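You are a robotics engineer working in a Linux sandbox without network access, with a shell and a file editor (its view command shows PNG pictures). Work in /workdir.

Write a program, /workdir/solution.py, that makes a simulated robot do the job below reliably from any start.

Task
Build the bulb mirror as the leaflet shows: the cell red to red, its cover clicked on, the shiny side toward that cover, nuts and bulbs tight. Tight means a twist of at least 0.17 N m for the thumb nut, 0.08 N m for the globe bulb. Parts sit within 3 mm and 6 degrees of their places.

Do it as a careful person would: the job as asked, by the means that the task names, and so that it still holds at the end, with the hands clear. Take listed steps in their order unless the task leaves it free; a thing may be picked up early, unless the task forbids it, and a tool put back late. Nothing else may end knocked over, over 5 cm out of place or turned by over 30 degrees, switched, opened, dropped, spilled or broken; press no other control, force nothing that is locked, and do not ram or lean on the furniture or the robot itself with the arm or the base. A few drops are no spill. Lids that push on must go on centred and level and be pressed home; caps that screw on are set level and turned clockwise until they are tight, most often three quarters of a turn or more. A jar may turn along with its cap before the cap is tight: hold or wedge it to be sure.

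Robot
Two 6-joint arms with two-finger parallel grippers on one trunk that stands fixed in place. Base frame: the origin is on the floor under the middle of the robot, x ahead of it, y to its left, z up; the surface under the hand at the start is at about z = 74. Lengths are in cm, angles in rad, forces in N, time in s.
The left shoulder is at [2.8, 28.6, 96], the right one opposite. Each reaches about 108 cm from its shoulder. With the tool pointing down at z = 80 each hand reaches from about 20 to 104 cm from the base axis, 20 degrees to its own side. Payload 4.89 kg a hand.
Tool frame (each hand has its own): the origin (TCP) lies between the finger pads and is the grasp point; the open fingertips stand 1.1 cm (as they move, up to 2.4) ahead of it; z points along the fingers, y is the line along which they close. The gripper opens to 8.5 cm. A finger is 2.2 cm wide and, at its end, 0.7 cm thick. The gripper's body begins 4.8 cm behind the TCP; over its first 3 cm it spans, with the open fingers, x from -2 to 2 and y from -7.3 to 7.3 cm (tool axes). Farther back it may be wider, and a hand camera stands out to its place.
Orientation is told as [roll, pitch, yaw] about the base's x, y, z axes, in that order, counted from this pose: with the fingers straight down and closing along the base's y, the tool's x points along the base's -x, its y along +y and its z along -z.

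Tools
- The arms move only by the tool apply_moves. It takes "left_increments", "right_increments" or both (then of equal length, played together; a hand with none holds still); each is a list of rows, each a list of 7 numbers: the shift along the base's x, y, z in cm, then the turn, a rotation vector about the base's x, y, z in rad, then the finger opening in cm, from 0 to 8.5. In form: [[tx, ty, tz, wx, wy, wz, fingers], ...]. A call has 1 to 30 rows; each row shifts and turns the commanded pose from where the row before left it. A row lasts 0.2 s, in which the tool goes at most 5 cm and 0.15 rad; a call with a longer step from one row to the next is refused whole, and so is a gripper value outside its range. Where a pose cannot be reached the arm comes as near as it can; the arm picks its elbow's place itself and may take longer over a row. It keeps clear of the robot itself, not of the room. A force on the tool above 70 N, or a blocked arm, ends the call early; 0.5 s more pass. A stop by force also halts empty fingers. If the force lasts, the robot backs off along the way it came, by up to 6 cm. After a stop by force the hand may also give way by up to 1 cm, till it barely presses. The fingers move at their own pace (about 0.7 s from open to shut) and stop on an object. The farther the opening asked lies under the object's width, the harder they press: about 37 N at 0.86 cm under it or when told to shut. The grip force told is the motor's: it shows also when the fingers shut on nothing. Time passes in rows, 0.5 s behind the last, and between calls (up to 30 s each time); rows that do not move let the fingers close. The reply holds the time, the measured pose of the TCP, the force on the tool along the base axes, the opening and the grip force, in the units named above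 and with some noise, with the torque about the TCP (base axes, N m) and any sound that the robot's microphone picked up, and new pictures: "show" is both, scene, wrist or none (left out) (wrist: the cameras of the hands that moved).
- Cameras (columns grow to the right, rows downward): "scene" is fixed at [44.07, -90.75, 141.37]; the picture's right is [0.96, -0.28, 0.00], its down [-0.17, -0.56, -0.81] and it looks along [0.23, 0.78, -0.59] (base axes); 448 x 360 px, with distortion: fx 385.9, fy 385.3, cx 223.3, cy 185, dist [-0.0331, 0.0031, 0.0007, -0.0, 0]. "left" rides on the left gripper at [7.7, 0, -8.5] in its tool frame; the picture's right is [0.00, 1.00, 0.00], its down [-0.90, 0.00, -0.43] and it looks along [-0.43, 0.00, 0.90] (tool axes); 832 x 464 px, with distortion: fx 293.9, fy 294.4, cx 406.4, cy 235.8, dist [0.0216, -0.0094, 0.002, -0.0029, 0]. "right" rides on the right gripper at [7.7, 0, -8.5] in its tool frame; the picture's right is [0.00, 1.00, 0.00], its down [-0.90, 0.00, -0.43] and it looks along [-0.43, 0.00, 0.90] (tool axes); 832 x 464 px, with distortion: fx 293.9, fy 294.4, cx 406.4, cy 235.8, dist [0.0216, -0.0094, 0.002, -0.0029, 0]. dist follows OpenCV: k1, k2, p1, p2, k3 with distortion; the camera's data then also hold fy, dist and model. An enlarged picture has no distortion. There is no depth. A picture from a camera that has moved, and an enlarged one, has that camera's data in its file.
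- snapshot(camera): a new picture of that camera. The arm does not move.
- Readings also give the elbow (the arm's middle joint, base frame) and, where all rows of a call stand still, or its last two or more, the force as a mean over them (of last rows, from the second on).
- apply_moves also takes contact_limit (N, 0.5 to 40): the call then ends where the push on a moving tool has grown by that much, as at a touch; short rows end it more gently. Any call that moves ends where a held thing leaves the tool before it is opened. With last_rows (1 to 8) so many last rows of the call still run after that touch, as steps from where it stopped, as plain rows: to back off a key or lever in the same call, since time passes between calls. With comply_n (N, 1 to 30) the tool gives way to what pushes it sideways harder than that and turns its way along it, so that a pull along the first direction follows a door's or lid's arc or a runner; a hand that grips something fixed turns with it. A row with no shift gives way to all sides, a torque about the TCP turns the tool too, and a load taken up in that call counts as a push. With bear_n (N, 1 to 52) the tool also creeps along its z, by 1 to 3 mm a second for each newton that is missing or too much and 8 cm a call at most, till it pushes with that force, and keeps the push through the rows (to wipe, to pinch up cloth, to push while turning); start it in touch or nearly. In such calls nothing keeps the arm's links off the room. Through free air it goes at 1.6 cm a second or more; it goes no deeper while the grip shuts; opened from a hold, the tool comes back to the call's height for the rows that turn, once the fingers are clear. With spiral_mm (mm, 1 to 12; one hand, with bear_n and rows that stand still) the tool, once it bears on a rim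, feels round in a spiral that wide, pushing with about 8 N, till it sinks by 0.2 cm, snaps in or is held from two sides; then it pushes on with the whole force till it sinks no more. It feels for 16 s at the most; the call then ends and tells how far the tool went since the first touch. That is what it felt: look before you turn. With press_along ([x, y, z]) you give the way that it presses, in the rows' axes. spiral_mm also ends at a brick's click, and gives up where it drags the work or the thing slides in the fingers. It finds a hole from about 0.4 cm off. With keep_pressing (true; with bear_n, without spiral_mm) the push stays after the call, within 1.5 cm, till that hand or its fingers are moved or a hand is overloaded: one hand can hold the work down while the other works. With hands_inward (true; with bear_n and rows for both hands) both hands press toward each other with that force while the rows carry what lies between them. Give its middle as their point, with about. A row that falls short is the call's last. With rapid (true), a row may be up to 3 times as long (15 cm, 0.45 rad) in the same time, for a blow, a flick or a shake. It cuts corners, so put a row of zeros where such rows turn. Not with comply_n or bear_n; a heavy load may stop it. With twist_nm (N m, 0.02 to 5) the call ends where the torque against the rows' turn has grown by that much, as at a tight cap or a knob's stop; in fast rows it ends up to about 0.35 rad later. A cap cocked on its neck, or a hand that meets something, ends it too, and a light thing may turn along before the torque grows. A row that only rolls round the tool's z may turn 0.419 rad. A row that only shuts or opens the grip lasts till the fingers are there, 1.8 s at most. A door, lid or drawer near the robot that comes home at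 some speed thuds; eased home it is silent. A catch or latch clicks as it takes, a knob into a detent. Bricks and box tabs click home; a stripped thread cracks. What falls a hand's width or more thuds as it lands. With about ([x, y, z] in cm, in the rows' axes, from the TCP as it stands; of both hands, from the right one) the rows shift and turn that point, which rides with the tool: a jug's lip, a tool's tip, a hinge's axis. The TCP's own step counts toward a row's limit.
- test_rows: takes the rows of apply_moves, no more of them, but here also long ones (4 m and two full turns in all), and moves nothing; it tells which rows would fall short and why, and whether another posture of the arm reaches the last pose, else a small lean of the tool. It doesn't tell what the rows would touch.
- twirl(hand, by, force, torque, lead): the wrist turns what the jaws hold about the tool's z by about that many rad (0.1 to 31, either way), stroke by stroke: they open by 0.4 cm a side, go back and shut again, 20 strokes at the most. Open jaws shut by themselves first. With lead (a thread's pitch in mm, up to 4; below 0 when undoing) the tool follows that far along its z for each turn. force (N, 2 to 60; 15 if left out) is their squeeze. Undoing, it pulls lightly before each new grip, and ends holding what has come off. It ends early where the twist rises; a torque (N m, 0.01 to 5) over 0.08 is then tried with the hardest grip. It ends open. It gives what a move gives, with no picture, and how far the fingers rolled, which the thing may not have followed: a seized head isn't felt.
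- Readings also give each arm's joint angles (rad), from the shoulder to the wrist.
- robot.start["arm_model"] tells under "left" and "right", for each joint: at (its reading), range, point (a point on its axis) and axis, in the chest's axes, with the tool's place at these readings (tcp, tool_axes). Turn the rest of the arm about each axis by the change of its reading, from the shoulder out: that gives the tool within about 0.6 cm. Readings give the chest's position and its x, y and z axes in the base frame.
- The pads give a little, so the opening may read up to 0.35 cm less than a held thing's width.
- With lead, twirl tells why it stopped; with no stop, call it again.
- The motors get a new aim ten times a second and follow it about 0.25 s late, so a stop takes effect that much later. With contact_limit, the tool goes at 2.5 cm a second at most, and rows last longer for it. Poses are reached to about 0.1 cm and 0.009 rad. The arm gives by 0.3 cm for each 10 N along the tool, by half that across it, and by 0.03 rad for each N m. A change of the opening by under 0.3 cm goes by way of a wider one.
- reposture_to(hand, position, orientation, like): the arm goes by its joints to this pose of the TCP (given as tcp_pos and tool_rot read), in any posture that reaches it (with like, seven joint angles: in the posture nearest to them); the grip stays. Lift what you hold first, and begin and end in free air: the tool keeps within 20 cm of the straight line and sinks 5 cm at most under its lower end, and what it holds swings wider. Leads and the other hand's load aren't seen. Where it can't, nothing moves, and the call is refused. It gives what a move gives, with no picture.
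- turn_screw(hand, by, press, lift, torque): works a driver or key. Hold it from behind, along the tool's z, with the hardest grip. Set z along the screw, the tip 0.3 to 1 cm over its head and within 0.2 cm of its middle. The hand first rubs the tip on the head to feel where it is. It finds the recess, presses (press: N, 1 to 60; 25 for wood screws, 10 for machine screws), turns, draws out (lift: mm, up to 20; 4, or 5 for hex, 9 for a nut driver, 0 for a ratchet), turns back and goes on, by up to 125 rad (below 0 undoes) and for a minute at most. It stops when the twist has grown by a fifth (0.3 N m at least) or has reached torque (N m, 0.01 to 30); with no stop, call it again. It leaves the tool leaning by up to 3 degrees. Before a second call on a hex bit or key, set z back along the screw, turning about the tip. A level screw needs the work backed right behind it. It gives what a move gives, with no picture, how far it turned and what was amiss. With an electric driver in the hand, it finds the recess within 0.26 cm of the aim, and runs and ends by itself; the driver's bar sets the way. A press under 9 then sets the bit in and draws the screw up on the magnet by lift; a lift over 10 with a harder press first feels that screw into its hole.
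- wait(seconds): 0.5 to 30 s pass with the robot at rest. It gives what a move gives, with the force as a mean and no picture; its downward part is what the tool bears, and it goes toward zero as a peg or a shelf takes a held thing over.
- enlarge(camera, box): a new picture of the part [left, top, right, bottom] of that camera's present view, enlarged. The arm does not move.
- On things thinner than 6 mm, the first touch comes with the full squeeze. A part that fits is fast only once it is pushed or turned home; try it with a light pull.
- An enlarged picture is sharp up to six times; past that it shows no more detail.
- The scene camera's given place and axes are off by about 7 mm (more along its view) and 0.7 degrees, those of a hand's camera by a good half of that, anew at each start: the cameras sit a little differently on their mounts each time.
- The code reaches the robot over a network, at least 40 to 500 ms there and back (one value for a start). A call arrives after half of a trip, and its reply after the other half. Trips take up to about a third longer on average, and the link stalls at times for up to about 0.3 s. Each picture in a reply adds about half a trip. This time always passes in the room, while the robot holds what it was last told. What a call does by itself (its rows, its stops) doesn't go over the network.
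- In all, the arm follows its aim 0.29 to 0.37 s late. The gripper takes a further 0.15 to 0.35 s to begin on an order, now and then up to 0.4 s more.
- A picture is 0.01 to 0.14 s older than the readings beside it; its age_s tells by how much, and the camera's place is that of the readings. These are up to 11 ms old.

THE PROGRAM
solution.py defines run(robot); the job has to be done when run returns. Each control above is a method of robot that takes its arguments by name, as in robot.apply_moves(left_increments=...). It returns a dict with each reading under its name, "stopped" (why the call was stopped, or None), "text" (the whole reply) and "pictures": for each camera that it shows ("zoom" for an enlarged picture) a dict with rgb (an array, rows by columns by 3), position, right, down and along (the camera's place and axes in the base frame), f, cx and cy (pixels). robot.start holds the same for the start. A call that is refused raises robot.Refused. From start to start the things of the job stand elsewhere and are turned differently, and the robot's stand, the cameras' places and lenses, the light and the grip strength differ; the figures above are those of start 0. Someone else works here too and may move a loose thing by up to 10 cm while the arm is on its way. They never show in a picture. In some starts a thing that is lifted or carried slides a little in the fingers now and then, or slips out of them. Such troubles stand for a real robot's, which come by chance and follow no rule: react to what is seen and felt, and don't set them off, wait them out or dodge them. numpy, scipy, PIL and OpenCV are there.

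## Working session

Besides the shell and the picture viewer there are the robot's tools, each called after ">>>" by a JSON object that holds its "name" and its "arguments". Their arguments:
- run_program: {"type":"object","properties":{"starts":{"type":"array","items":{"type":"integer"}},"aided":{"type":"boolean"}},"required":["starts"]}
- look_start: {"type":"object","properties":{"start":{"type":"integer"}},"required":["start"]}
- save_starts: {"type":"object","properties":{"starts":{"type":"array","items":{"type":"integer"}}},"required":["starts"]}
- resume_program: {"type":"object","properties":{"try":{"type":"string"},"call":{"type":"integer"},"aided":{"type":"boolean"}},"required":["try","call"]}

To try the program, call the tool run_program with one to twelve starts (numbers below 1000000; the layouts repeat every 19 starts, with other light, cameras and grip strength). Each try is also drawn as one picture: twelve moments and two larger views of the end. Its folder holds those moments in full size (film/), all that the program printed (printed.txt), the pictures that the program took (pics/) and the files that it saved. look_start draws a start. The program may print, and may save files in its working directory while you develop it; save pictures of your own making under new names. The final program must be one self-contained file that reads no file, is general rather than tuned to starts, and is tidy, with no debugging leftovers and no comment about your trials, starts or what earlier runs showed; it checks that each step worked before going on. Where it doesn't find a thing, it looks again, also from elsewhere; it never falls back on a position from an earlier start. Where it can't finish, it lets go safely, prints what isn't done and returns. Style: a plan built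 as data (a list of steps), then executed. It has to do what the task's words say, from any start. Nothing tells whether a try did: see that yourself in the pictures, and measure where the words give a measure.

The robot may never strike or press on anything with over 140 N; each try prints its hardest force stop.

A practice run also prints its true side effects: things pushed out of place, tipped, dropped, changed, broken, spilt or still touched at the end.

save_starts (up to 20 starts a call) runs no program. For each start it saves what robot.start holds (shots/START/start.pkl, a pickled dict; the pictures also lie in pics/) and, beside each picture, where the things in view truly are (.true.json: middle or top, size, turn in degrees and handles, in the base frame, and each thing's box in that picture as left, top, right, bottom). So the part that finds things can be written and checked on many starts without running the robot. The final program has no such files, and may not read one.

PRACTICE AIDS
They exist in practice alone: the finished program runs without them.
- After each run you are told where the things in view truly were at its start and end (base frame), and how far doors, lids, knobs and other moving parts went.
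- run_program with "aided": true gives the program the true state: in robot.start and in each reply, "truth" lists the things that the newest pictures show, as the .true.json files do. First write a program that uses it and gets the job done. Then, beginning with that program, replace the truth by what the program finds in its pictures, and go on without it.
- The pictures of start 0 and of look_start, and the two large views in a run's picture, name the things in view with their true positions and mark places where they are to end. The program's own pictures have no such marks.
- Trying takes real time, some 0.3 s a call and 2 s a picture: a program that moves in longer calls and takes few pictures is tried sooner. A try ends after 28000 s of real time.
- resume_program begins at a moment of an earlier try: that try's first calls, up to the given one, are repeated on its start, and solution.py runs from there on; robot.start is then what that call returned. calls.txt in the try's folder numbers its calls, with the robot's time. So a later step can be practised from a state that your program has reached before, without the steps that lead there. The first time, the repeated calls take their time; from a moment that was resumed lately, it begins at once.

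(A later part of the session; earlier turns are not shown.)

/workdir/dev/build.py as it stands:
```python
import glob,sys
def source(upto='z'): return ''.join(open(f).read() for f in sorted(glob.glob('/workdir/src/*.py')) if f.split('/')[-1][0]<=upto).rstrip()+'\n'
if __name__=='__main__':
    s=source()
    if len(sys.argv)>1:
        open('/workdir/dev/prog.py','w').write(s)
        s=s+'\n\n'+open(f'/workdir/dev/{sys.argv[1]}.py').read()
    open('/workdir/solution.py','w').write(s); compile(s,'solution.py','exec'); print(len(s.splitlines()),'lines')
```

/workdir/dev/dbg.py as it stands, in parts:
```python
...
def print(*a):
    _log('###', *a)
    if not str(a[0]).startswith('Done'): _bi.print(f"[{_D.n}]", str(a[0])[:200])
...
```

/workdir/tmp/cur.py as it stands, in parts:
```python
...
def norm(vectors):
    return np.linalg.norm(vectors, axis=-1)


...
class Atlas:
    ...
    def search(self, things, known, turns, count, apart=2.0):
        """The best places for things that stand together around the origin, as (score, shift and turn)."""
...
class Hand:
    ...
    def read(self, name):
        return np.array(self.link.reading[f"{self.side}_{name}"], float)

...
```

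```bash
cd /workdir && cat dev/lg.sh dev/dbg.py dev/hook.py; ls runs | tail -12; cat runs/018_start44/printed.txt; grep -n "" runs/018_start44/log.txt | sed -n 175,260p | cut -c1-260
```

```text
#!/bin/bash
# lg.sh RUN from to [regex] : compact log lines
sed -n "$2,$3p" /workdir/runs/$1/log.txt | grep -E "${4:-.}" | sed -e "s/{'contact_limit': \([0-9.]*\)}/CL\1/" -e 's/ j-\?[0-9.]* / /' -e 's/stopped in row \([0-9]*\) ([a-z ]*): the force on the tool changed.*; the comm[a-z ]*/STOP\1 /' -e 's/, /,/g' | cut -c1-${5:-190}
# ================================================================ development wrapper
import sys as _sys, pickle as _pickle, time as _time, traceback as _tb, os as _os, builtins as _bi
cv2.setNumThreads(1)
np.set_printoptions(precision=2, suppress=True, linewidth=250)
_D = type('D', (), dict(log=None, n=0, pic=0, dump=0, link=None, truth=[], b=None))
_KINDS = {k.name: k for k in list(globals().values()) if isinstance(k, Kind)}
_NAMES = {'foot': 'mirror foot', 'post': 'grooved post', 'cover': 'battery cover', 'cell': 'battery cell', 'bulb': 'globe bulb', 'nut': 'thumb nut', 'panel': 'mirror panel', 'leaflet': 'mirror leaflet'}
def _log(*a): _bi.print(*a, file=_D.log, flush=True)
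def print(*a):
    _log('###', *a)
    if not str(a[0]).startswith('Done'): _bi.print(f"[{_D.n}]", str(a[0])[:200])
def _where():
    return '>'.join([f.name for f in _tb.extract_stack() if not f.name.startswith(('_', '<')) and f.name not in ('run', 'perform', 'persist', 'play', 'call', 'prepare', 'put_in', 'mount', 'slide', 'rest', 'lower')][-3:])
class _P(_pickle.Pickler):
    def persistent_id(s, o):
        if isinstance(o, Kind): return ('kind', o.name)
        if isinstance(o, Hold): return ('hold', o.point, o.across, o.width, o.depths, o.cost)
        if isinstance(o, Thing): return ('thing', id(o), o.kind.name, o.pose)
        if isinstance(o, View): return ('view', o.file, o.told, o.camera.correction, o.camera.table_tone, o.focal, o.centre, o.distortion, vars(o.robot), o.side)
        if isinstance(o, Solids): return ('solids', vars(o))
        if isinstance(o, Fit): return ('fit', vars(o))
def _dump(o):
    _D.dump += 1
    with open(f'dump/{_D.dump}.pkl', 'wb') as f: _P(f).dump(o)
    return _D.dump
_call = Link.call
def _lcall(s, control, **a):
    _D.n += 1
    r = _call(s, control, **a)
    if r.get('truth'): _D.truth = r['truth']['things'] if isinstance(r['truth'], dict) else r['truth']
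    side = a.get('camera') or next((k.split('_')[0] for k in a if k.endswith('ments')), 'right')
    if control in ('snapshot', 'enlarge'):
        _log(f"{_D.n} {side[0]} {control} {a.get('box', '')} {_where()}")
    else:
        g = lambda k: r[f'{side}_{k}']
        h = [h for h in s.hands if h.side == side][0]
        _log(f"{_D.n} t{r['time_s']:.0f} {side[0]} {len(a.get(side + '_increments', []))}r { {k: v for k, v in a.items() if not k.endswith('ments')} or ''} {g('tcp_pos')} e{gap(h.pose, h.aim)[0]:.2f}/{gap(h.pose, h.aim)[1]:.3f} F{g('force')} M{g('moment')} w{g('grip_width')}/{g('finger_force')} j{g('joint angles')[6]} {_where()} {'STOP' + str(r['stopped'])[14:17] + str(r['stopped']).split(':')[-1][:24] if r['stopped'] else ''} {r.get('heard') or ''}")
    return r
Link.call = _lcall
_vf = Hand.view_from
def _view_from(s, pose, picture=None, robot=None):
    v = _vf(s, pose, picture, robot); v.side = s.side; v.file = None
    if picture is not None:
        v.file = _os.path.abspath(f'dump/v{_D.n}.png'); cv2.imwrite(v.file, v.rgb[..., ::-1], [cv2.IMWRITE_PNG_COMPRESSION, 1])
    return v
Hand.view_from = _view_from
def _err(t):
    try: return _err2(t)
    except Exception as e: return repr(e)
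def _err2(t):
    m = t.kind.model.solids; lo, hi = (m[:, 1:4] - m[:, 4:7]).min(0), (m[:, 1:4] + m[:, 4:7]).max(0); c = carry(t.pose, (lo + hi) / 2)
    tr = min([u for u in _D.truth if u['name'] == _NAMES.get(t.kind.name, t.kind.name)], key=lambda u: norm(u['centre'] - c), default=None)
    o = f"at {c} yaw {np.degrees(np.arctan2(t.pose[1, 0], t.pose[0, 0])):.1f} tilt {np.degrees(angle_between(t.pose[:3, 2], EZ)):.1f}"
    return o + (f" TRUE d{tr['centre'] - c} yaw {tr['yaw']} tilt {tr['tilt']}" if tr else '')
_fit = fit
def fit(things, views, others, pivot, spread, reach=0.4, tries=1):
    r = _fit(things, views, others, pivot, spread, reach, tries); w = _where()
    if ('find_' not in w or 'find_load' in w) and not (w.endswith('best_reading>fit') and r.score < 1.15 and things[0].kind in (POST, BULB)):
        k = _dump(dict(things=things, views=views, others=others, pivot=pivot, spread=spread, reach=reach, tries=tries, result=r))
        t = moved(things, r.change)[0]
        _log(f"  FIT{k} {t.kind.name} {len(views)}v e{r.edges:.2f}({r.shown:.0f}) c{r.colour:.2f} moved {norm(t.middle - things[0].middle):.2f}/{np.degrees(norm(rotvec(r.change))):.1f} {_err(t)} {w}")
    return r
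_cal = calibrate
def calibrate(foot, views, others, reaches):
    k = _dump(dict(things=[foot], views=views, others=others)); _cal(foot, views, others, reaches)
    _log(f"  CAL{k}", _err(foot), [(h.camera.correction[:3, 3], rotvec(h.camera.correction) * 100) for h in _D.b.hands], np.array([np.divide(*edge_tally([foot], [v], others)) for v in views]))
_fp = Builder.find_parts
def _find_parts(s, atlas):
    k = _dump(dict(views=atlas.views, low=s.scene.low, high=s.scene.high, furniture=s.scene.furniture, built=s.scene.built, missing=s.missing)); t0 = _time.process_time(); _fp(s, atlas)
    _log(f"  SURVEY{k} {_time.process_time() - t0:.0f}s")
    for t in s.scene.things: _log('    ', t.kind.name, _err(t))
Builder.find_parts = _find_parts
_pg = plan_grasp
def plan_grasp(scene, hands, part, targets, rise):
    g = _pg(scene, hands, part, targets, rise)
    k = _dump(dict(things=scene.things, low=scene.low, high=scene.high, part=part, targets=targets, rise=rise))
    _log(f'  GRASP{k} {part.kind.name}', g and f'{g.hand.side} cost {g.cost:.2f} hold{part.kind.holds.index(g.hold)} open {g.opening:.1f} lean {lean(part.pose @ g.tool):.2f}/{lean(g.target @ g.tool):.2f}')
    return g
plan_grasp.__name__ = '_pg'
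_fi = Builder.feel_in
def _feel_in(s, hand, seat, nudges):
    _log(f'  IN {hand.load.kind.name}', _err(hand.load)); r = _fi(s, hand, seat, nudges); _log(f'  IN -> {r} rel', carry(inverse(s.scene.foot.pose), hand.load.pose[:3, 3]) - carry(inverse(s.scene.foot.pose), seat[:3, 3])); return r
Builder.feel_in = _feel_in
_lo = Builder.lower
def _lower(s, hand, *a):
    r = _lo(s, hand, *a); _log('    part rel', carry(inverse(s.scene.foot.pose), hand.load.pose[:3, 3])); return r
Builder.lower = _lower
_bi_init = Builder.__init__
def _binit(s, robot): _bi_init(s, robot); _D.b = s
Builder.__init__ = _binit
if _os.path.exists('/workdir/dev/hook.py'): exec(open('/workdir/dev/hook.py').read())
_run = run
def run(robot):
    _D.log = open('log.txt', 'w'); _os.makedirs('dump', exist_ok=True); t0 = _time.time()
    try: _run(robot)
    except Exception:
        _log(_tb.format_exc()); _bi.print(_tb.format_exc()[-400:])
    _bi.print(f"calls {_D.n} robot {_D.b.link.reading['time_s']:.0f}s real {_time.time() - t0:.0f}s cpu {_time.process_time():.0f}s built {len(_D.b.scene.built)}")
_pr = print
def print(*a):
    _pr(*a)
    if not str(a[0]).startswith('Done'):
        _D.bad = getattr(_D, 'bad', 0) + 1
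        if _D.bad > 9: raise RuntimeError('too many troubles')
017_start25
017_start26
017_start28
017_start29
018_start30
018_start31
018_start33
018_start34
018_start35
018_start36
018_start37
018_start44
[147] At the second post, groove inward: the left arm was stopped on its way.
[151] At the second post, groove inward: the post is not where it was.
[157] At the second post, groove inward: the post is not where it was.
[165] At the second post, groove inward: the left arm did not reach its goal.
[170] At the second post, groove inward: the post is not where it was.
[175] At the second post, groove inward: the post is not where it was.
[175] Stopped: the second post, groove inward did not succeed. Not done: the second post, groove inward; the panel, shiny side to the cover; the light bar; the first nut; the second nut; the middle bulb; th
calls 177 robot 448s real 657s cpu 115s built 4
175:98 t249 r 3r  [42.64, 8.14, 94.82] e0.05/0.004 F[0.0, 0.6, -0.3] M[0.01, 0.05, 0.06] w3.35/40.6 j0.815 insert>align  
176:  IN cover at [42.61  8.23 92.89] yaw 174.2 tilt 0.3 TRUE d[-0.01 -0.13  0.01] yaw -6.0 tilt 2
177:99 t256 r 27r {'contact_limit': 5} [42.71, 8.11, 81.83] e0.10/0.004 F[-0.5, 0.2, -1.0] M[0.06, 0.0, -0.01] w3.35/41.0 j0.813 insert>feel_in  
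178:    part rel [-0.05 -2.4   4.65]
179:100 t257 r 2r  [42.72, 8.11, 81.43] e0.11/0.005 F[1.0, 0.1, -0.1] M[0.05, -0.03, 0.0] w3.35/41.4 j0.806 insert>feel_in>align  
180:101 t259 r 8r {'contact_limit': 5} [42.61, 8.13, 80.38] e0.13/0.003 F[2.7, -0.2, -0.9] M[-0.05, -0.05, -0.05] w3.35/41.2 j0.81 insert>feel_in  
181:    part rel [ 0.05 -2.39  3.2 ]
182:  IN -> True rel [0.05 0.01 0.96]
183:102 t262 r 14r {'contact_limit': 5} [42.65, 8.15, 79.5] e0.53/0.003 F[-0.3, -1.3, 1.1] M[0.03, -0.02, 0.01] w3.35/41.5 j0.81 insert>press_home STOP 12 the force on the tool c 
184:    part rel [ 0.02 -2.41  2.32]
185:103 t264 r 3r  [42.62, 8.09, 79.66] e0.08/0.001 F[1.2, 1.6, -0.5] M[0.04, -0.04, -0.09] w3.35/41.1 j0.81 insert>press_home  
186:104 t266 r 8r {'contact_limit': 8} [42.66, 8.09, 79.43] e0.49/0.007 F[0.2, -1.1, -0.8] M[0.33, -0.08, -0.04] w3.35/40.3 j0.808 insert>press_home STOP 5  the force on the tool c snap
187:    part rel [-0.01 -2.37  2.25]
188:105 t268 r 3r  [42.66, 8.1, 79.43] e0.01/0.009 F[0.7, 0.8, -0.2] M[-0.02, 0.0, 0.04] w4.13/0.0 j0.81 release>let_go>grip  
189:106 t269 r 5r  [42.57, 8.14, 81.04] e0.16/0.009 F[0.7, 0.9, -0.4] M[0.0, 0.03, 0.02] w4.13/0.0 j0.81 insert>release  
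190:107 t271 r 4r  [42.57, 8.14, 85.52] e0.12/0.009 F[-0.8, 0.4, -0.4] M[-0.01, 0.0, -0.04] w4.13/0.0 j0.81 insert>release  
191:108 r enlarge [263, 6, 468, 192] measure_seated>look
192:109 r enlarge [263, 188, 468, 374] measure_seated>look
193:110 t275 l 6r  [55.64, 17.02, 95.27] e0.10/0.002 F[-0.5, 0.4, 0.2] M[-0.02, 0.0, -0.04] w8.52/0.0 j-2.505 vantage>travel>follow  
194:111 l enlarge [306, 90, 511, 250] measure_seated>look
195:  FIT55 foot 3v e0.98(187) c0.97 moved 0.04/0.1 at [42.39  5.78 82.13] yaw 174.3 tilt 0.1 TRUE d[ 0.01 -0.08  0.07] yaw 174.0 tilt 0 measure_seated>follow_foot>fit
196:  FIT56 cover 3v e0.80(301) c0.99 moved 0.02/0.3 at [42.61  8.16 77.49] yaw 174.5 tilt 0.2 TRUE d[-0.01 -0.06  0.01] yaw -6.0 tilt 0 measure_seated>fit
197:### Done: the cover.
198:112 l enlarge [137, 0, 279, 172] choose_part>inspect>look
199:  FIT57 post 1v e0.96(115) c0.97 moved 0.06/0.7 at [50.41 25.81 79.99] yaw -171.2 tilt 0.2 TRUE d[-0.01 -0.01  0.01] yaw -171.0 tilt 0 inspect>best_reading>fit
200:  FIT58 post 9v e0.91(288) c0.98 moved 0.02/0.1 at [50.43 25.82 80.  ] yaw -171.1 tilt 0.2 TRUE d[-0.03 -0.02  0.  ] yaw -171.0 tilt 0 inspect>refine>fit
201:  FIT59 post 9v e0.91(288) c0.98 moved 0.02/0.1 at [50.43 25.82 80.  ] yaw -171.1 tilt 0.2 TRUE d[-0.03 -0.02  0.  ] yaw -171.0 tilt 0 inspect>refine>fit
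202:  GRASP60 post left cost 0.65 hold0 open 3.5 lean 0.00/0.00
203:113 t288 l 30r  [50.28, 25.98, 93.74] e0.30/0.005 F[0.8, -0.7, 0.5] M[0.0, -0.04, -0.02] w3.47/0.0 j0.222 take_hold>travel>follow  
204:114 t289 l 3r  [50.33, 25.82, 90.65] e0.20/0.005 F[0.5, -0.8, -0.8] M[0.02, 0.03, 0.03] w3.47/0.1 j0.225 take_hold>travel>follow  
205:115 l enlarge [327, 164, 466, 297] fetch>take_hold>look
206:  FIT61 post 2v e0.97(260) c0.99 moved 0.02/0.5 at [50.4  25.82 79.99] yaw -171.5 tilt 0.2 TRUE d[-0.   -0.02  0.01] yaw -171.0 tilt 0 take_hold>refine>fit
207:  FIT62 post 2v e0.97(260) c0.99 moved 0.02/0.5 at [50.4  25.82 79.99] yaw -171.5 tilt 0.2 TRUE d[-0.   -0.02  0.01] yaw -171.0 tilt 0 take_hold>refine>fit
208:116 t291 l 2r  [50.47, 25.87, 89.21] e0.08/0.007 F[-0.8, 0.6, -0.6] M[0.01, -0.02, 0.0] w3.47/0.0 j0.215 fetch>take_hold  
209:117 t294 l 10r {'contact_limit': 6} [50.54, 25.97, 84.81] e0.17/0.007 F[-0.2, -0.1, 0.1] M[-0.02, -0.05, 0.02] w3.47/0.0 j0.213 fetch>take_hold  
210:118 t296 l 3r  [50.57, 25.89, 84.82] e0.07/0.007 F[-0.7, -0.5, -0.8] M[0.0, 0.0, 0.02] w1.99/40.9 j0.213 take_hold>pinch>grip  
211:119 t298 l 5r {'contact_limit': 15} [50.66, 25.94, 86.28] e0.11/0.007 F[0.0, -1.2, -1.5] M[-0.09, 0.04, -0.01] w1.99/40.5 j0.211 fetch>lift  
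212:120 t299 l 3r  [50.65, 25.92, 87.81] e0.04/0.007 F[0.3, -0.5, -0.5] M[-0.01, 0.01, -0.01] w1.99/40.9 j0.213 fetch>lift  
213:121 t304 r 21r  [48.17, -42.03, 107.87] e0.22/0.007 F[0.3, -0.5, 0.1] M[0.01, 0.01, 0.01] w4.13/0.0 j0.813 park>leave>follow  
214:122 t312 l 30r  [33.79, 6.34, 103.58] e0.15/0.005 F[-0.3, 0.5, -0.3] M[-0.02, -0.02, 0.0] w1.99/41.0 j-2.354 insert>travel>follow  
215:123 t313 l 4r  [32.4, 4.63, 103.56] e0.20/0.002 F[0.6, 0.7, -0.7] M[0.03, -0.01, 0.01] w1.99/40.7 j-2.581 insert>travel>follow  
216:124 l enlarge [323, 184, 461, 381] insert>measure_load>look
217:125 t316 r 3r  [48.17, -42.05, 107.87] e0.02/0.007 F[-0.8, 0.5, 0.0] M[-0.03, 0.0, -0.03] w8.51/0.1 j0.813 measure_load>vantage>grip  
218:126 t324 r 24r  [27.43, -10.73, 108.38] e0.07/0.008 F[-0.1, 0.6, 0.0] M[-0.01, 0.0, -0.01] w8.51/0.1 j-0.609 vantage>travel>follow  
219:127 r enlarge [371, 188, 510, 332] insert>measure_load>look
220:128 t326 l 1r  [32.39, 4.63, 103.57] e0.01/0.002 F[1.0, -0.9, -1.0] M[0.01, -0.02, -0.02] w1.99/40.4 j-2.581 insert>measure_load  
221:  FIT63 post 2v e0.95(197) c0.93 moved 0.09/0.7 at [32.49  4.68 98.77] yaw -5.6 tilt 0.7 TRUE d[ 0.01  0.02 -0.07] yaw -6.0 tilt 0 measure_load>find_load>fit
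222:129 r enlarge [343, 58, 482, 136] insert>measure_load>look
223:130 r enlarge [343, 132, 482, 210] insert>measure_load>look
224:131 l enlarge [312, 31, 450, 132] insert>measure_load>look
225:132 l enlarge [312, 128, 450, 229] insert>measure_load>look
226:  FIT64 foot 4v e0.86(486) c0.99 moved 0.02/0.2 at [42.38  5.8  82.15] yaw 174.4 tilt 0.1 TRUE d[ 0.02 -0.1   0.05] yaw 174.0 tilt 0 check_foot>follow_foot>fit
227:133 t330 l 3r  [32.28, 4.85, 101.8] e0.13/0.005 F[0.6, -0.1, 0.1] M[0.03, 0.0, 0.03] w1.99/40.6 j-2.585 insert>align  
228:  IN post at [32.43  4.84 97.  ] yaw -5.7 tilt 0.3 TRUE d[ 0.07 -0.04  0.  ] yaw -6.0 tilt 1
229:134 t332 l 2r  [32.24, 4.79, 100.94] e0.07/0.005 F[-0.6, 0.1, -0.1] M[-0.01, 0.03, 0.0] w1.99/41.0 j-2.583 insert>feel_in>align  
230:135 t334 l 8r {'contact_limit': 5} [32.32, 4.76, 100.0] e0.08/0.005 F[0.1, -0.2, -0.2] M[0.01, 0.04, -0.01] w1.99/40.5 j-2.583 insert>feel_in  
231:    part rel [ 9.94  2.03 15.7 ]
232:  IN -> True rel [-0.06  0.03 13.5 ]
233:136 t340 l 27r {'contact_limit': 5} [32.25, 4.71, 87.11] e0.08/0.005 F[-0.1, -0.6, -0.7] M[-0.04, 0.0, 0.0] w1.99/40.8 j-2.581 insert>press_home  
234:    part rel [10.    2.08  2.81]
235:137 t343 l 11r {'contact_limit': 5} [32.27, 4.72, 86.51] e0.51/0.004 F[0.7, 0.9, 0.1] M[0.06, 0.01, 0.0] w1.99/40.7 j-2.581 insert>press_home STOP 8  the force on the tool c 
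236:    part rel [9.99 2.05 2.21]
237:138 t345 l 3r  [32.27, 4.72, 86.51] e0.00/0.000 F[-0.5, -0.8, -0.2] M[0.03, 0.05, 0.0] w2.82/0.2 j-2.581 release>let_go>grip  
238:139 t346 l 4r  [32.28, 4.83, 88.0] e0.10/0.001 F[0.2, 0.9, 0.0] M[0.01, 0.01, 0.01] w2.82/0.0 j-2.583 insert>release  
239:140 t348 l 4r  [32.19, 4.8, 92.41] e0.11/0.001 F[0.7, 0.0, 0.3] M[-0.03, 0.01, -0.03] w2.82/0.2 j-2.581 insert>release  
240:141 l enlarge [285, 5, 450, 162] measure_seated>look
241:142 l enlarge [285, 158, 450, 314] measure_seated>look
242:143 r enlarge [343, 58, 482, 196] measure_seated>look
243:  FIT65 foot 3v e0.88(421) c0.97 moved 0.03/0.1 at [42.39  5.78 82.17] yaw 174.5 tilt 0.1 TRUE d[ 0.01 -0.08  0.03] yaw 174.0 tilt 0 measure_seated>follow_foot>fit
244:  FIT66 post 3v e0.98(249) c0.77 moved 0.06/0.4 at [32.4   4.7  81.72] yaw -5.8 tilt 0.2 TRUE d[ 0.   -0.1  -0.02] yaw -6.0 tilt 0 measure_seated>fit
245:### Done: the first post, groove inward.
246:144 t354 l 3r  [32.19, 4.8, 92.4] e0.03/0.000 F[-0.2, 0.3, 0.6] M[-0.03, 0.0, 0.02] w8.54/0.0 j-2.581 inspect>vantage>grip  
247:145 t363 l 30r  [40.25, 41.36, 100.11] e0.29/0.008 F[0.9, -0.3, 0.2] M[0.0, -0.01, 0.05] w8.54/0.1 j-1.255 vantage>travel>follow  
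248:146 t365 l 9r  [40.48, 42.85, 92.18] e0.91/0.005 F[0.2, 0.3, 0.0] M[0.03, 0.0, 0.01] w8.54/0.0 j-1.206 vantage>travel>follow  
249:147 t367 r 0r {'seconds': 1} [27.44, -10.73, 108.39] e0.01/0.008 F[-0.3, 0.7, -0.5] M[0.03, 0.02, -0.02] w8.51/0.0 j-0.609 vantage>travel>follow  
250:### At the second post, groove inward: the left arm was stopped on its way.
251:148 l enlarge [328, 116, 467, 281] choose_part>inspect>look
252:  FIT67 post 9v e0.61(235) c0.97 moved 0.09/0.7 at [48.6  39.74 79.66] yaw -32.4 tilt 3.0 TRUE d[-0.3  -0.14  0.34] yaw -171.0 tilt 0 inspect>refine>fit
253:  FIT68 post 9v e0.59(235) c0.97 moved 0.06/0.4 at [48.6  39.73 79.69] yaw -32.6 tilt 3.0 TRUE d[-0.3  -0.13  0.31] yaw -171.0 tilt 0 inspect>refine>fit
254:  GRASP69 post left cost 0.53 hold0 open 3.5 lean 0.05/0.00
255:149 t376 l 30r  [47.86, 39.9, 93.82] e0.20/0.003 F[-0.3, -0.4, 0.6] M[-0.02, -0.03, -0.02] w3.54/0.1 j1.805 take_hold>travel>follow  
256:150 t379 l 9r  [49.06, 39.53, 90.37] e0.04/0.003 F[-1.0, -0.8, -0.2] M[0.01, -0.01, 0.03] w3.54/0.0 j2.339 take_hold>travel>follow  
257:151 l enlarge [328, 163, 466, 294] fetch>take_hold>look
258:  FIT70 post 2v e0.44(265) c0.96 moved 0.28/2.6 at [48.85 39.63 79.59] yaw -32.2 tilt 0.4 TRUE d[-0.55 -0.03  0.41] yaw -171.0 tilt 0 take_hold>refine>fit
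259:  FIT71 post 2v e0.43(267) c0.96 moved 0.26/2.0 at [48.84 39.64 79.66] yaw -32.4 tilt 1.0 TRUE d[-0.54 -0.04  0.34] yaw -171.0 tilt 0 take_hold>refine>fit
260:### At the second post, groove inward: the post is not where it was.
```

```bash
cd /workdir && grep -n "" runs/018_start44/log.txt | sed -n 260,320p | cut -c1-230; sed -n 1,40p runs/018_start44/log.txt | grep -E "SURVEY|post" | cut -c1-200; cat dev/und.py; sed -n 140,170p runs/018_start44/calls.txt | cut -c1-200
```

```text
260:### At the second post, groove inward: the post is not where it was.
261:152 t382 l 3r  [49.06, 39.53, 90.39] e0.02/0.002 F[0.3, -0.2, 0.4] M[0.0, 0.02, -0.02] w8.47/0.0 j2.339 inspect>vantage>grip  
262:153 t388 l 21r  [45.84, 37.41, 87.68] e0.10/0.003 F[-0.2, -0.5, 0.0] M[0.01, -0.02, 0.03] w8.47/0.1 j0.607 vantage>travel>follow  
263:154 l enlarge [324, 106, 463, 317] choose_part>inspect>look
264:  FIT72 post 1v e0.70(125) c0.92 moved 0.12/5.5 at [48.96 39.89 79.71] yaw 55.8 tilt 0.9 TRUE d[-0.66 -0.29  0.29] yaw -171.0 tilt 0 inspect>refine>fit
265:  FIT73 post 1v e0.70(125) c0.89 moved 0.12/0.9 at [48.96 40.03 79.69] yaw 50.3 tilt 0.8 TRUE d[-0.66 -0.43  0.31] yaw -171.0 tilt 0 inspect>refine>fit
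266:  GRASP74 post left cost 0.50 hold0 open 3.5 lean 0.02/0.00
267:155 t397 l 30r  [48.97, 39.98, 90.68] e0.27/0.006 F[-0.9, -1.3, -0.3] M[0.01, 0.01, -0.04] w3.49/0.0 j-2.438 take_hold>travel>follow  
268:156 t398 l 1r  [48.98, 39.99, 90.68] e0.27/0.007 F[0.0, 0.0, -0.2] M[0.0, 0.0, 0.03] w3.49/0.1 j-2.436 take_hold>travel>follow  
269:157 l enlarge [329, 163, 468, 292] fetch>take_hold>look
270:  FIT75 post 2v e0.44(270) c0.93 moved 0.03/1.0 at [48.98 39.91 79.69] yaw 55.6 tilt 0.1 TRUE d[-0.68 -0.31  0.31] yaw -171.0 tilt 0 take_hold>refine>fit
271:  FIT76 post 2v e0.43(270) c0.93 moved 0.03/1.0 at [48.98 39.91 79.69] yaw 55.6 tilt 0.1 TRUE d[-0.68 -0.31  0.31] yaw -171.0 tilt 0 take_hold>refine>fit
272:### At the second post, groove inward: the post is not where it was.
273:158 t401 l 3r  [48.98, 39.99, 90.68] e0.04/0.007 F[0.8, -0.1, -0.8] M[0.0, 0.01, 0.01] w8.52/0.0 j-2.436 inspect>vantage>grip  
274:159 t407 l 23r  [45.63, 40.01, 87.79] e0.25/0.094 F[0.0, -0.3, 0.1] M[0.03, 0.07, -0.02] w8.52/0.1 j-0.482 vantage>travel>follow  
275:160 t408 l 3r  [45.62, 40.02, 87.78] e0.04/0.096 F[-1.2, 0.0, 0.5] M[-0.03, 0.01, 0.0] w8.52/0.0 j-0.482 travel>follow>settle  
276:161 t409 l 2r  [45.62, 40.02, 87.78] e0.24/0.096 F[0.0, 0.3, -0.3] M[-0.02, 0.05, 0.01] w8.52/0.0 j-0.482 travel>follow>settle  
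277:162 t411 l 3r  [45.62, 40.02, 87.78] e0.13/0.096 F[-0.2, 0.6, 0.5] M[0.01, 0.0, -0.01] w8.52/0.1 j-0.482 travel>follow>settle  
278:163 t412 l 2r  [45.62, 40.02, 87.78] e0.24/0.096 F[0.0, -0.3, 0.0] M[-0.01, 0.02, 0.01] w8.52/0.0 j-0.482 travel>follow>settle  
279:164 t413 l 3r  [45.62, 40.02, 87.78] e0.13/0.096 F[1.0, -0.2, -0.1] M[0.02, 0.0, 0.01] w8.52/0.0 j-0.482 travel>follow>settle  
280:165 t414 l 2r  [45.62, 40.02, 87.78] e0.24/0.096 F[0.5, 0.0, 0.0] M[-0.02, 0.01, -0.02] w8.52/0.1 j-0.482 travel>follow>settle  
281:### At the second post, groove inward: the left arm did not reach its goal.
282:166 l enlarge [329, 107, 468, 318] choose_part>inspect>look
283:  FIT77 post 1v e0.69(95) c0.96 moved 0.11/0.8 at [49.22 39.56 79.84] yaw 94.2 tilt 4.9 TRUE d[-0.92  0.04  0.16] yaw -171.0 tilt 0 inspect>refine>fit
284:  FIT78 post 1v e0.67(86) c0.96 moved 0.04/0.4 at [49.15 39.57 79.86] yaw 93.5 tilt 4.8 TRUE d[-0.85  0.03  0.14] yaw -171.0 tilt 0 inspect>refine>fit
285:  GRASP79 post left cost 0.56 hold0 open 3.5 lean 0.09/0.00
286:167 t421 l 17r  [48.36, 39.78, 90.67] e0.21/0.093 F[0.0, -0.6, 0.8] M[0.0, -0.01, 0.0] w3.58/0.0 j-1.857 take_hold>travel>follow  
287:168 t423 l 3r  [48.36, 39.78, 90.67] e0.05/0.093 F[-0.6, 0.0, -0.9] M[0.02, -0.03, 0.0] w3.58/0.0 j-1.857 travel>follow>settle  
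288:169 t424 l 2r  [48.36, 39.56, 90.44] e0.12/0.005 F[0.2, -0.1, -0.6] M[-0.02, -0.01, 0.01] w3.58/0.1 j-1.784 travel>follow>settle  
289:170 l enlarge [327, 162, 466, 293] fetch>take_hold>look
290:  FIT80 post 2v e0.30(224) c0.85 moved 0.10/1.4 at [49.14 39.56 79.89] yaw 92.9 tilt 5.4 TRUE d[-0.84  0.04  0.11] yaw -171.0 tilt 0 take_hold>refine>fit
291:  FIT81 post 2v e0.34(237) c0.83 moved 0.02/0.2 at [49.2  39.56 79.86] yaw 94.0 tilt 5.1 TRUE d[-0.9   0.04  0.14] yaw -171.0 tilt 0 take_hold>refine>fit
292:### At the second post, groove inward: the post is not where it was.
293:171 t427 l 3r  [48.36, 39.55, 90.45] e0.06/0.006 F[0.7, -0.5, 0.5] M[-0.02, 0.0, -0.02] w8.52/0.1 j-1.784 inspect>vantage>grip  
294:172 t434 l 25r  [46.52, 37.23, 87.67] e0.16/0.002 F[-0.3, -0.4, 0.1] M[0.0, 0.01, -0.01] w8.52/0.0 j0.614 vantage>travel>follow  
295:173 l enlarge [335, 109, 474, 321] choose_part>inspect>look
296:  FIT82 post 1v e0.82(105) c0.87 moved 0.46/9.7 at [48.96 39.93 79.94] yaw -49.2 tilt 1.8 TRUE d[-0.66 -0.33  0.06] yaw -171.0 tilt 0 inspect>best_reading>fit
297:  FIT83 post 1v e0.82(105) c0.82 moved 0.02/0.1 at [48.98 39.94 79.93] yaw -49.3 tilt 1.8 TRUE d[-0.68 -0.34  0.07] yaw -171.0 tilt 0 inspect>refine>fit
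298:  FIT84 post 1v e0.82(105) c0.82 moved 0.02/0.1 at [48.98 39.94 79.93] yaw -49.3 tilt 1.8 TRUE d[-0.68 -0.34  0.07] yaw -171.0 tilt 0 inspect>refine>fit
299:  GRASP85 post left cost 0.50 hold0 open 3.5 lean 0.03/0.00
300:174 t441 l 18r  [48.81, 39.88, 90.59] e0.18/0.005 F[-0.4, 0.9, 0.3] M[0.0, -0.01, 0.0] w3.49/0.1 j2.019 take_hold>travel>follow  
301:175 l enlarge [330, 162, 469, 294] fetch>take_hold>look
302:  FIT86 post 2v e0.57(221) c0.74 moved 0.06/2.1 at [48.99 39.97 79.88] yaw -47.7 tilt 0.7 TRUE d[-0.69 -0.37  0.12] yaw -171.0 tilt 0 take_hold>refine>fit
303:  FIT87 post 2v e0.50(250) c0.79 moved 0.02/1.0 at [48.98 39.95 79.91] yaw -48.5 tilt 1.3 TRUE d[-0.68 -0.35  0.09] yaw -171.0 tilt 0 take_hold>refine>fit
304:### At the second post, groove inward: the post is not where it was.
305:### Stopped: the second post, groove inward did not succeed. Not done: the second post, groove inward; the panel, shiny side to the cover; the light bar; the first nut; the second nut; the middle bulb; the second bulb; the thi
306:176 t444 l 6r  [48.17, 41.87, 107.96] e0.22/0.004 F[0.0, 0.4, 0.8] M[-0.02, 0.02, -0.02] w3.49/0.0 j2.026 park>leave>follow  
307:177 t448 r 15r  [47.96, -42.18, 107.95] e0.19/0.010 F[0.0, 0.6, 0.3] M[0.03, 0.0, 0.0] w8.51/0.0 j-0.618 park>leave>follow  
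  SURVEY2 26s
     post at [50.56 25.59 80.04] yaw -171.5 tilt 0.1 TRUE d[-0.16  0.21 -0.04] yaw -171.0 tilt 0
     post at [48.54 39.64 79.84] yaw 177.1 tilt 0.8 TRUE d[-0.24 -0.04  0.16] yaw -171.0 tilt 0
"load dumps of a run with the current source"
from lib import *
import cur
KINDS={k.name:k for k in vars(cur).values() if isinstance(k,Kind)}
class U(pickle.Unpickler):
    def persistent_load(s,p):
        c=s.__dict__.setdefault('c',{})
        if p[0]=='kind': return KINDS[p[1]]
        if p[0]=='hold': return Hold(*p[1:])
        if p[0]=='thing': return c.setdefault(p[1],Thing(KINDS[p[2]],p[3]))
        if p[0]=='solids': o=Solids([]); vars(o).update(p[1]); return o
        if p[0]=='fit': return Fit(**p[1])
        v=View.__new__(View); v.file,v.told=p[1:3]; v.camera=c.setdefault(p[9],Camera(p[3],p[4])); v.focal,v.centre,v.distortion=p[5:8]; v.robot=Solids([]); vars(v.robot).update(p[8])
        v.rgb=cv2.imread(v.file)[...,::-1]; v.size=np.array(v.rgb.shape[1::-1]); v.cache={}; v.side=p[9]; return v
def rundir(r): return glob.glob(f'/workdir/runs/{r}')[0]
def und(r,k): return U(open(f'{rundir(r)}/dump/{k}.pkl','rb')).load()
def draw(view,things,others):
    im=np.ascontiguousarray(view.rgb[...,::-1]).copy(); e=measure_edges(view,things,others,.1)
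    for u,ok in zip(view.project(e.points),e.matched): cv2.circle(im,tuple(int(a) for a in np.round(u*8)),12,(0,255,0) if ok else (0,0,255),-1,cv2.LINE_AA,3)
    h,w=im.shape[:2]; k=min(464/h,832/w); im=cv2.resize(im,None,fx=k,fy=k,interpolation=cv2.INTER_AREA); return np.pad(im,((0,464-im.shape[0]),(0,832-im.shape[1]),(0,0)))
if __name__=='__main__':
    ims=[]
    for k in sys.argv[2:]:
        d=und(sys.argv[1],k); T=moved(d['things'],d['result'].change) if 'result' in d else d['things']
        ims+=[draw(v,T,d['others']) for v in (d['views'][-2:] if 'result' in d else d['views'])]
    sheet(ims,'/workdir/tmp/a.png',2 if len(ims)<7 else 3,832 if len(ims)<7 else 600)
140 347.9 s apply_moves
141 348.2 s enlarge
142 348.7 s enlarge
143 350.6 s enlarge
144 354.0 s apply_moves
145 362.7 s apply_moves
146 364.9 s apply_moves
147 366.7 s wait
148 367.4 s enlarge
149 376.4 s apply_moves
150 379.0 s apply_moves
151 379.3 s enlarge
152 382.2 s apply_moves
153 387.8 s apply_moves
154 388.0 s enlarge
155 396.7 s apply_moves
156 397.8 s apply_moves
157 398.1 s enlarge
158 401.1 s apply_moves
159 406.9 s apply_moves
160 408.4 s apply_moves
161 409.4 s apply_moves
162 410.9 s apply_moves
163 411.9 s apply_moves
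164 413.4 s apply_moves
165 414.5 s apply_moves
166 415.3 s enlarge
167 421.2 s apply_moves
168 422.7 s apply_moves
169 423.9 s apply_moves
170 424.2 s enlarge
```

```bash
cd /workdir/dev && export OMP_NUM_THREADS=1 OPENBLAS_NUM_THREADS=1 && python und.py 018_start44 67 72 70
```

```text
(no output)
```

View /workdir/tmp/a.png

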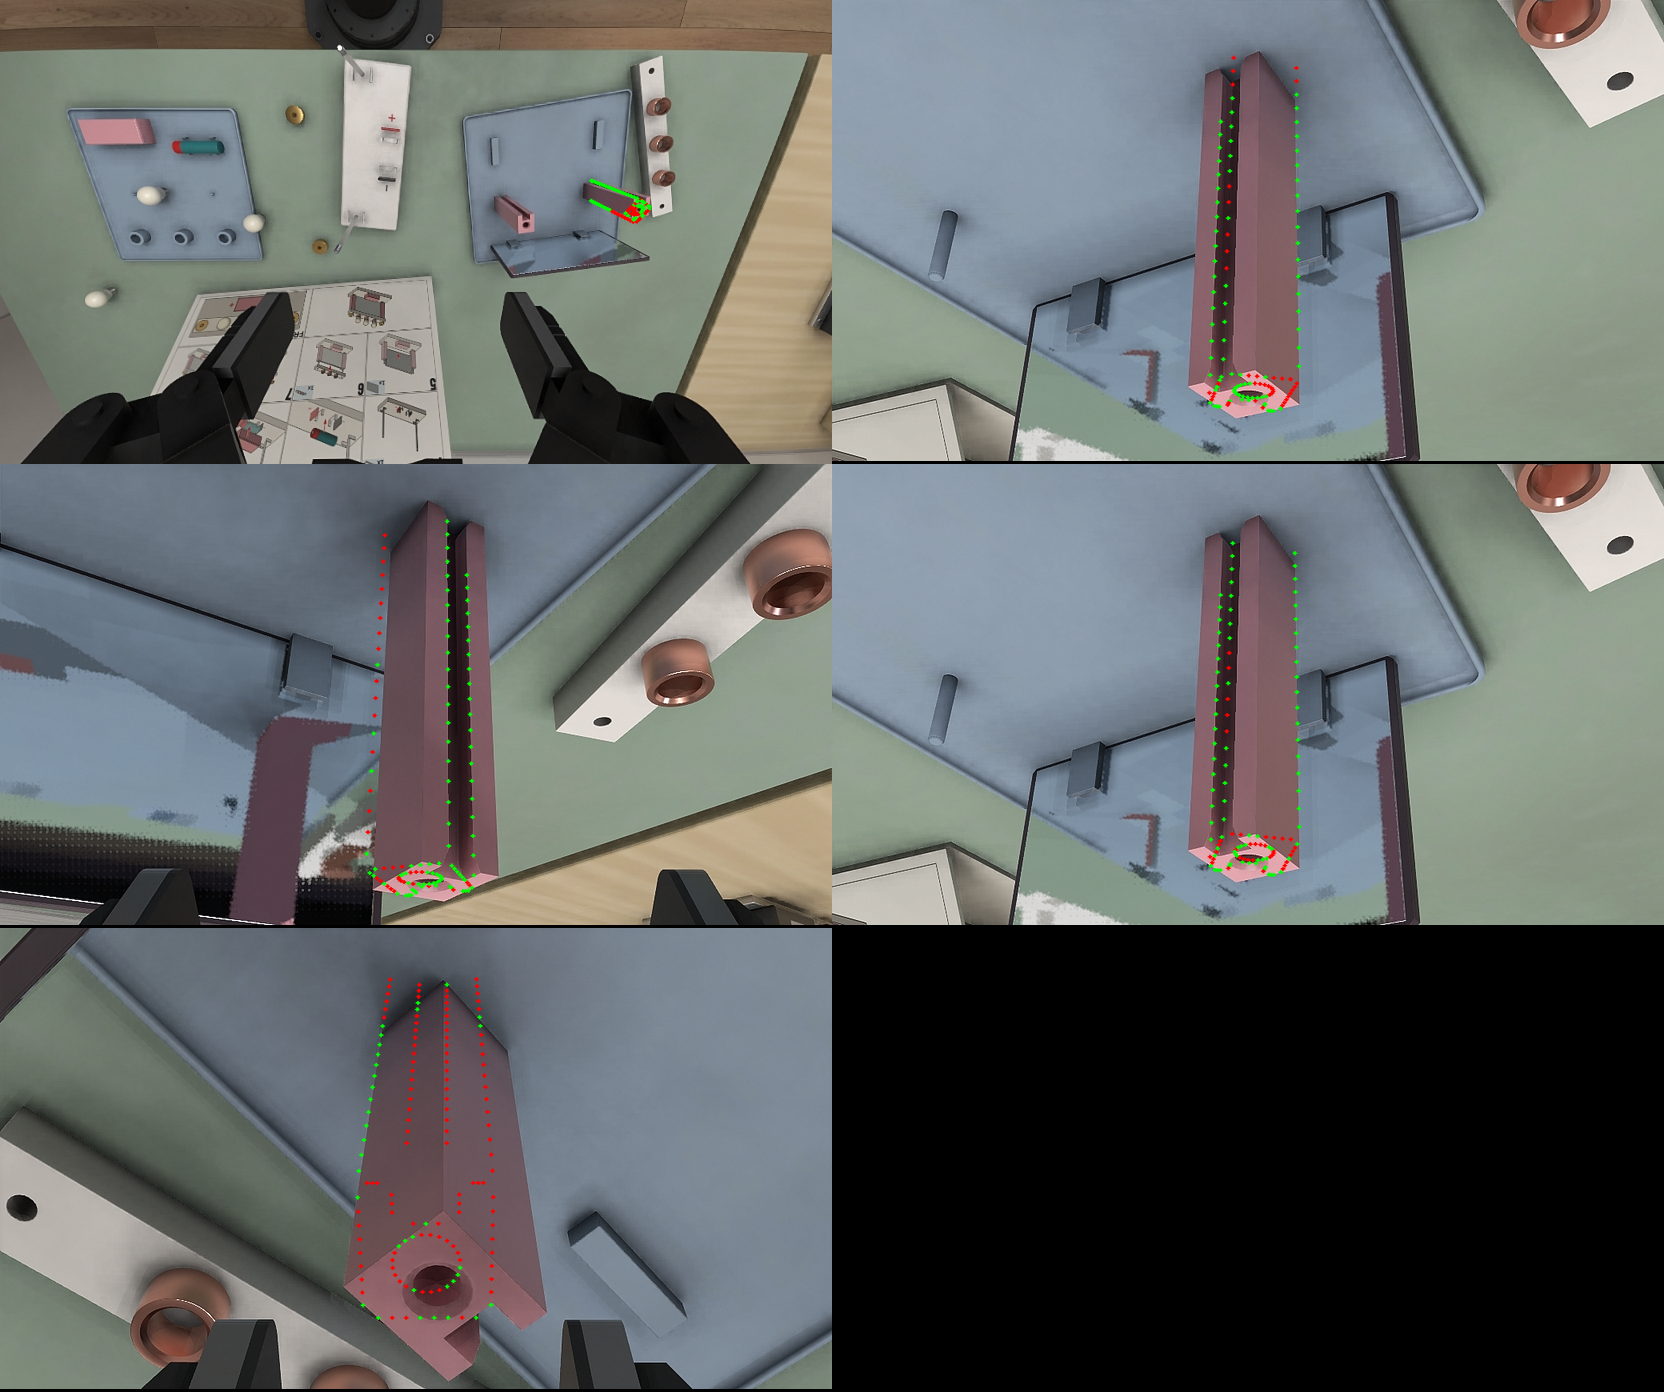

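```bash
cd /workdir && cat > dev/st_insp.py <<'E'
import re,glob,collections,numpy as np,sys
pat=sys.argv[1]
D=collections.defaultdict(list)
for f in sorted(glob.glob('/workdir/runs/01[5-9]_*/log.txt')+glob.glob('/workdir/runs/02*/log.txt')):
    L=open(f).read().split('\n')
    for i,l in enumerate(L):
        m=re.match(r'\s+FIT(\d+) ([a-z ]+) (\d+)v e([\d.]+)\((\d+)\) c([\d.]+).*TRUE d\[([^\]]*)\].* (\S+)$',l)
        if m and re.search(pat,m[8]):
            d=np.linalg.norm([float(x) for x in m[7].split()])
            D[m[2]].append((float(m[4]),round(d,2),f.split('/')[-2][:3]+'/'+f.split('/')[-2][9:],m[1],m[3]))
for k,v in D.items():
    e=np.array([x[0] for x in v]); print(k,len(v),np.percentile(e,[5,25,50,75]).round(2),'low:',[x for x in sorted(v)[:7]])
    print('   far:',[x for x in v if x[1]>0.3 and x[0]>.6][:8])
E
python dev/st_insp.py 'inspect>refine' | cut -c1-520; cat dev/lib.py | head -30
```

```text
cell 40 [0.9  0.93 0.94 0.95] low: [(0.83, np.float64(0.07), '015/32', '19', '9'), (0.88, np.float64(0.09), '015/27', '18', '9'), (0.9, np.float64(0.18), '015/19', '19', '9'), (0.91, np.float64(0.06), '017/29', '33', '9'), (0.91, np.float64(0.06), '017/29', '34', '9'), (0.91, np.float64(0.08), '015/21', '19', '9'), (0.92, np.float64(0.06), '017/26', '33', '9')]
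   far: []
cover 31 [0.76 0.78 0.79 0.82] low: [(0.75, np.float64(0.14), '015/27', '26', '9'), (0.75, np.float64(0.17), '015/19', '27', '9'), (0.76, np.float64(0.15), '018/34', '43', '9'), (0.77, np.float64(0.08), '015/32', '27', '9'), (0.77, np.float64(0.1), '018/36', '43', '9'), (0.77, np.float64(0.1), '018/36', '44', '9'), (0.77, np.float64(0.12), '018/33', '49', '9')]
   far: []
post 66 [0.69 0.88 0.91 0.92] low: [(0.59, np.float64(0.45), '018/44', '68', '9'), (0.61, np.float64(0.47), '018/44', '67', '9'), (0.67, np.float64(0.86), '018/44', '78', '1'), (0.69, np.float64(0.93), '018/44', '77', '1'), (0.7, np.float64(0.78), '018/44', '72', '1'), (0.7, np.float64(0.85), '018/44', '73', '1'), (0.74, np.float64(0.36), '015/19', '42', '9')]
   far: [(0.74, np.float64(0.36), '015/19', '42', '9'), (0.61, np.float64(0.47), '018/44', '67', '9'), (0.7, np.float64(0.78), '018/44', '72', '1'), (0.7, np.float64(0.85), '018/44', '73', '1'), (0.69, np.float64(0.93), '018/44', '77', '1'), (0.67, np.float64(0.86), '018/44', '78', '1'), (0.82, np.float64(0.76), '018/44', '83', '1'), (0.82, np.float64(0.76), '018/44', '84', '1')]
panel 34 [0.76 0.86 0.9  0.92] low: [(0.56, np.float64(0.37), '018/30', '88', '6'), (0.69, np.float64(0.43), '018/30', '87', '6'), (0.79, np.float64(0.15), '016/22', '50', '9'), (0.84, np.float64(0.13), '018/30', '98', '9'), (0.84, np.float64(0.17), '018/30', '97', '9'), (0.84, np.float64(0.23), '015/32', '60', '9'), (0.85, np.float64(0.09), '017/26', '77', '9')]
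   far: [(0.69, np.float64(0.43), '018/30', '87', '6')]
light bar 26 [0.87 0.89 0.9  0.91] low: [(0.87, np.float64(0.07), '017/26', '87', '9'), (0.87, np.float64(0.07), '017/26', '88', '9'), (0.88, np.float64(0.14), '015/27', '59', '9'), (0.89, np.float64(0.05), '018/36', '90', '9'), (0.89, np.float64(0.05), '018/36', '91', '9'), (0.89, np.float64(0.08), '016/24', '59', '9'), (0.89, np.float64(0.08), '018/37', '85', '9')]
   far: []
nut 64 [0.74 0.9  0.92 0.93] low: [(0.64, np.float64(0.13), '015/27', '107', '3'), (0.67, np.float64(0.54), '018/33', '121', '9'), (0.68, np.float64(0.54), '018/33', '122', '9'), (0.73, np.float64(0.13), '016/22', '83', '3'), (0.78, np.float64(0.14), '018/35', '97', '9'), (0.82, np.float64(0.13), '018/35', '96', '9'), (0.86, np.float64(0.1), '018/34', '100', '9')]
   far: [(0.67, np.float64(0.54), '018/33', '121', '9'), (0.68, np.float64(0.54), '018/33', '122', '9')]
bulb 82 [0.79 0.84 0.86 0.89] low: [(0.59, np.float64(0.05), '016/22', '120', '2'), (0.76, np.float64(0.09), '018/30', '198', '10'), (0.77, np.float64(0.09), '018/30', '199', '10'), (0.79, np.float64(0.07), '018/33', '166', '9'), (0.79, np.float64(0.09), '017/26', '144', '9'), (0.79, np.float64(0.09), '017/26', '145', '9'), (0.8, np.float64(0.05), '017/26', '161', '9')]
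   far: []
import sys,json,pickle,time,glob,os; sys.path.insert(0,'/workdir/dev')
import build; open(f'/workdir/tmp/cur{os.getpid()}','w').write(build.source()); os.replace(f'/workdir/tmp/cur{os.getpid()}','/workdir/tmp/cur.py'); sys.path.insert(0,'/workdir/tmp')
from cur import *
np.set_printoptions(precision=2,suppress=True,linewidth=200)
def truth(s):
    T={}
    for c in ['scene','left','right']:
        for t in json.load(open(f'/workdir/shots/{s%19}/pics/000_{c}.true.json'))['things']: T[(t['name'],tuple(t['centre']))]=t
    return list(T.values())
MOUNT0=frame([7.68,0,-8.48],np.array([[0,1,0],[-.9023,0,-.4311],[-.4311,0,.9023]]).T)
def mkview(pic,cam,w=8.5):
    v=View(pic,cam,None); v.robot=Solids([(gripper_model(w),v.told@inverse(MOUNT0))]); return v
def overlay(view,groups,others=None):
    im=np.ascontiguousarray(view.rgb[...,::-1]).copy(); allt=[t for g in groups for t in g]+list(others or [])
    for g in groups:
        e=measure_edges(view,g,solids_of([t for t in allt if t not in g]),.1)
        for u,ok in zip(view.project(e.points),e.matched): cv2.circle(im,tuple(int(a) for a in np.round(u*8)),8,(0,255,0) if ok else (0,0,255),-1,cv2.LINE_AA,3)
    return im
def sheet(ims,out,cols=2,w=832):
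    ims=[cv2.resize(i,(w,int(w*464/832)),interpolation=cv2.INTER_AREA) for i in ims]
    while len(ims)%cols: ims.append(ims[0]*0)
    cv2.imwrite(out,np.vstack([np.hstack(ims[i:i+cols]) for i in range(0,len(ims),cols)]))
def yaw(p): return np.degrees(np.arctan2(p[1,0],p[0,0]))
```

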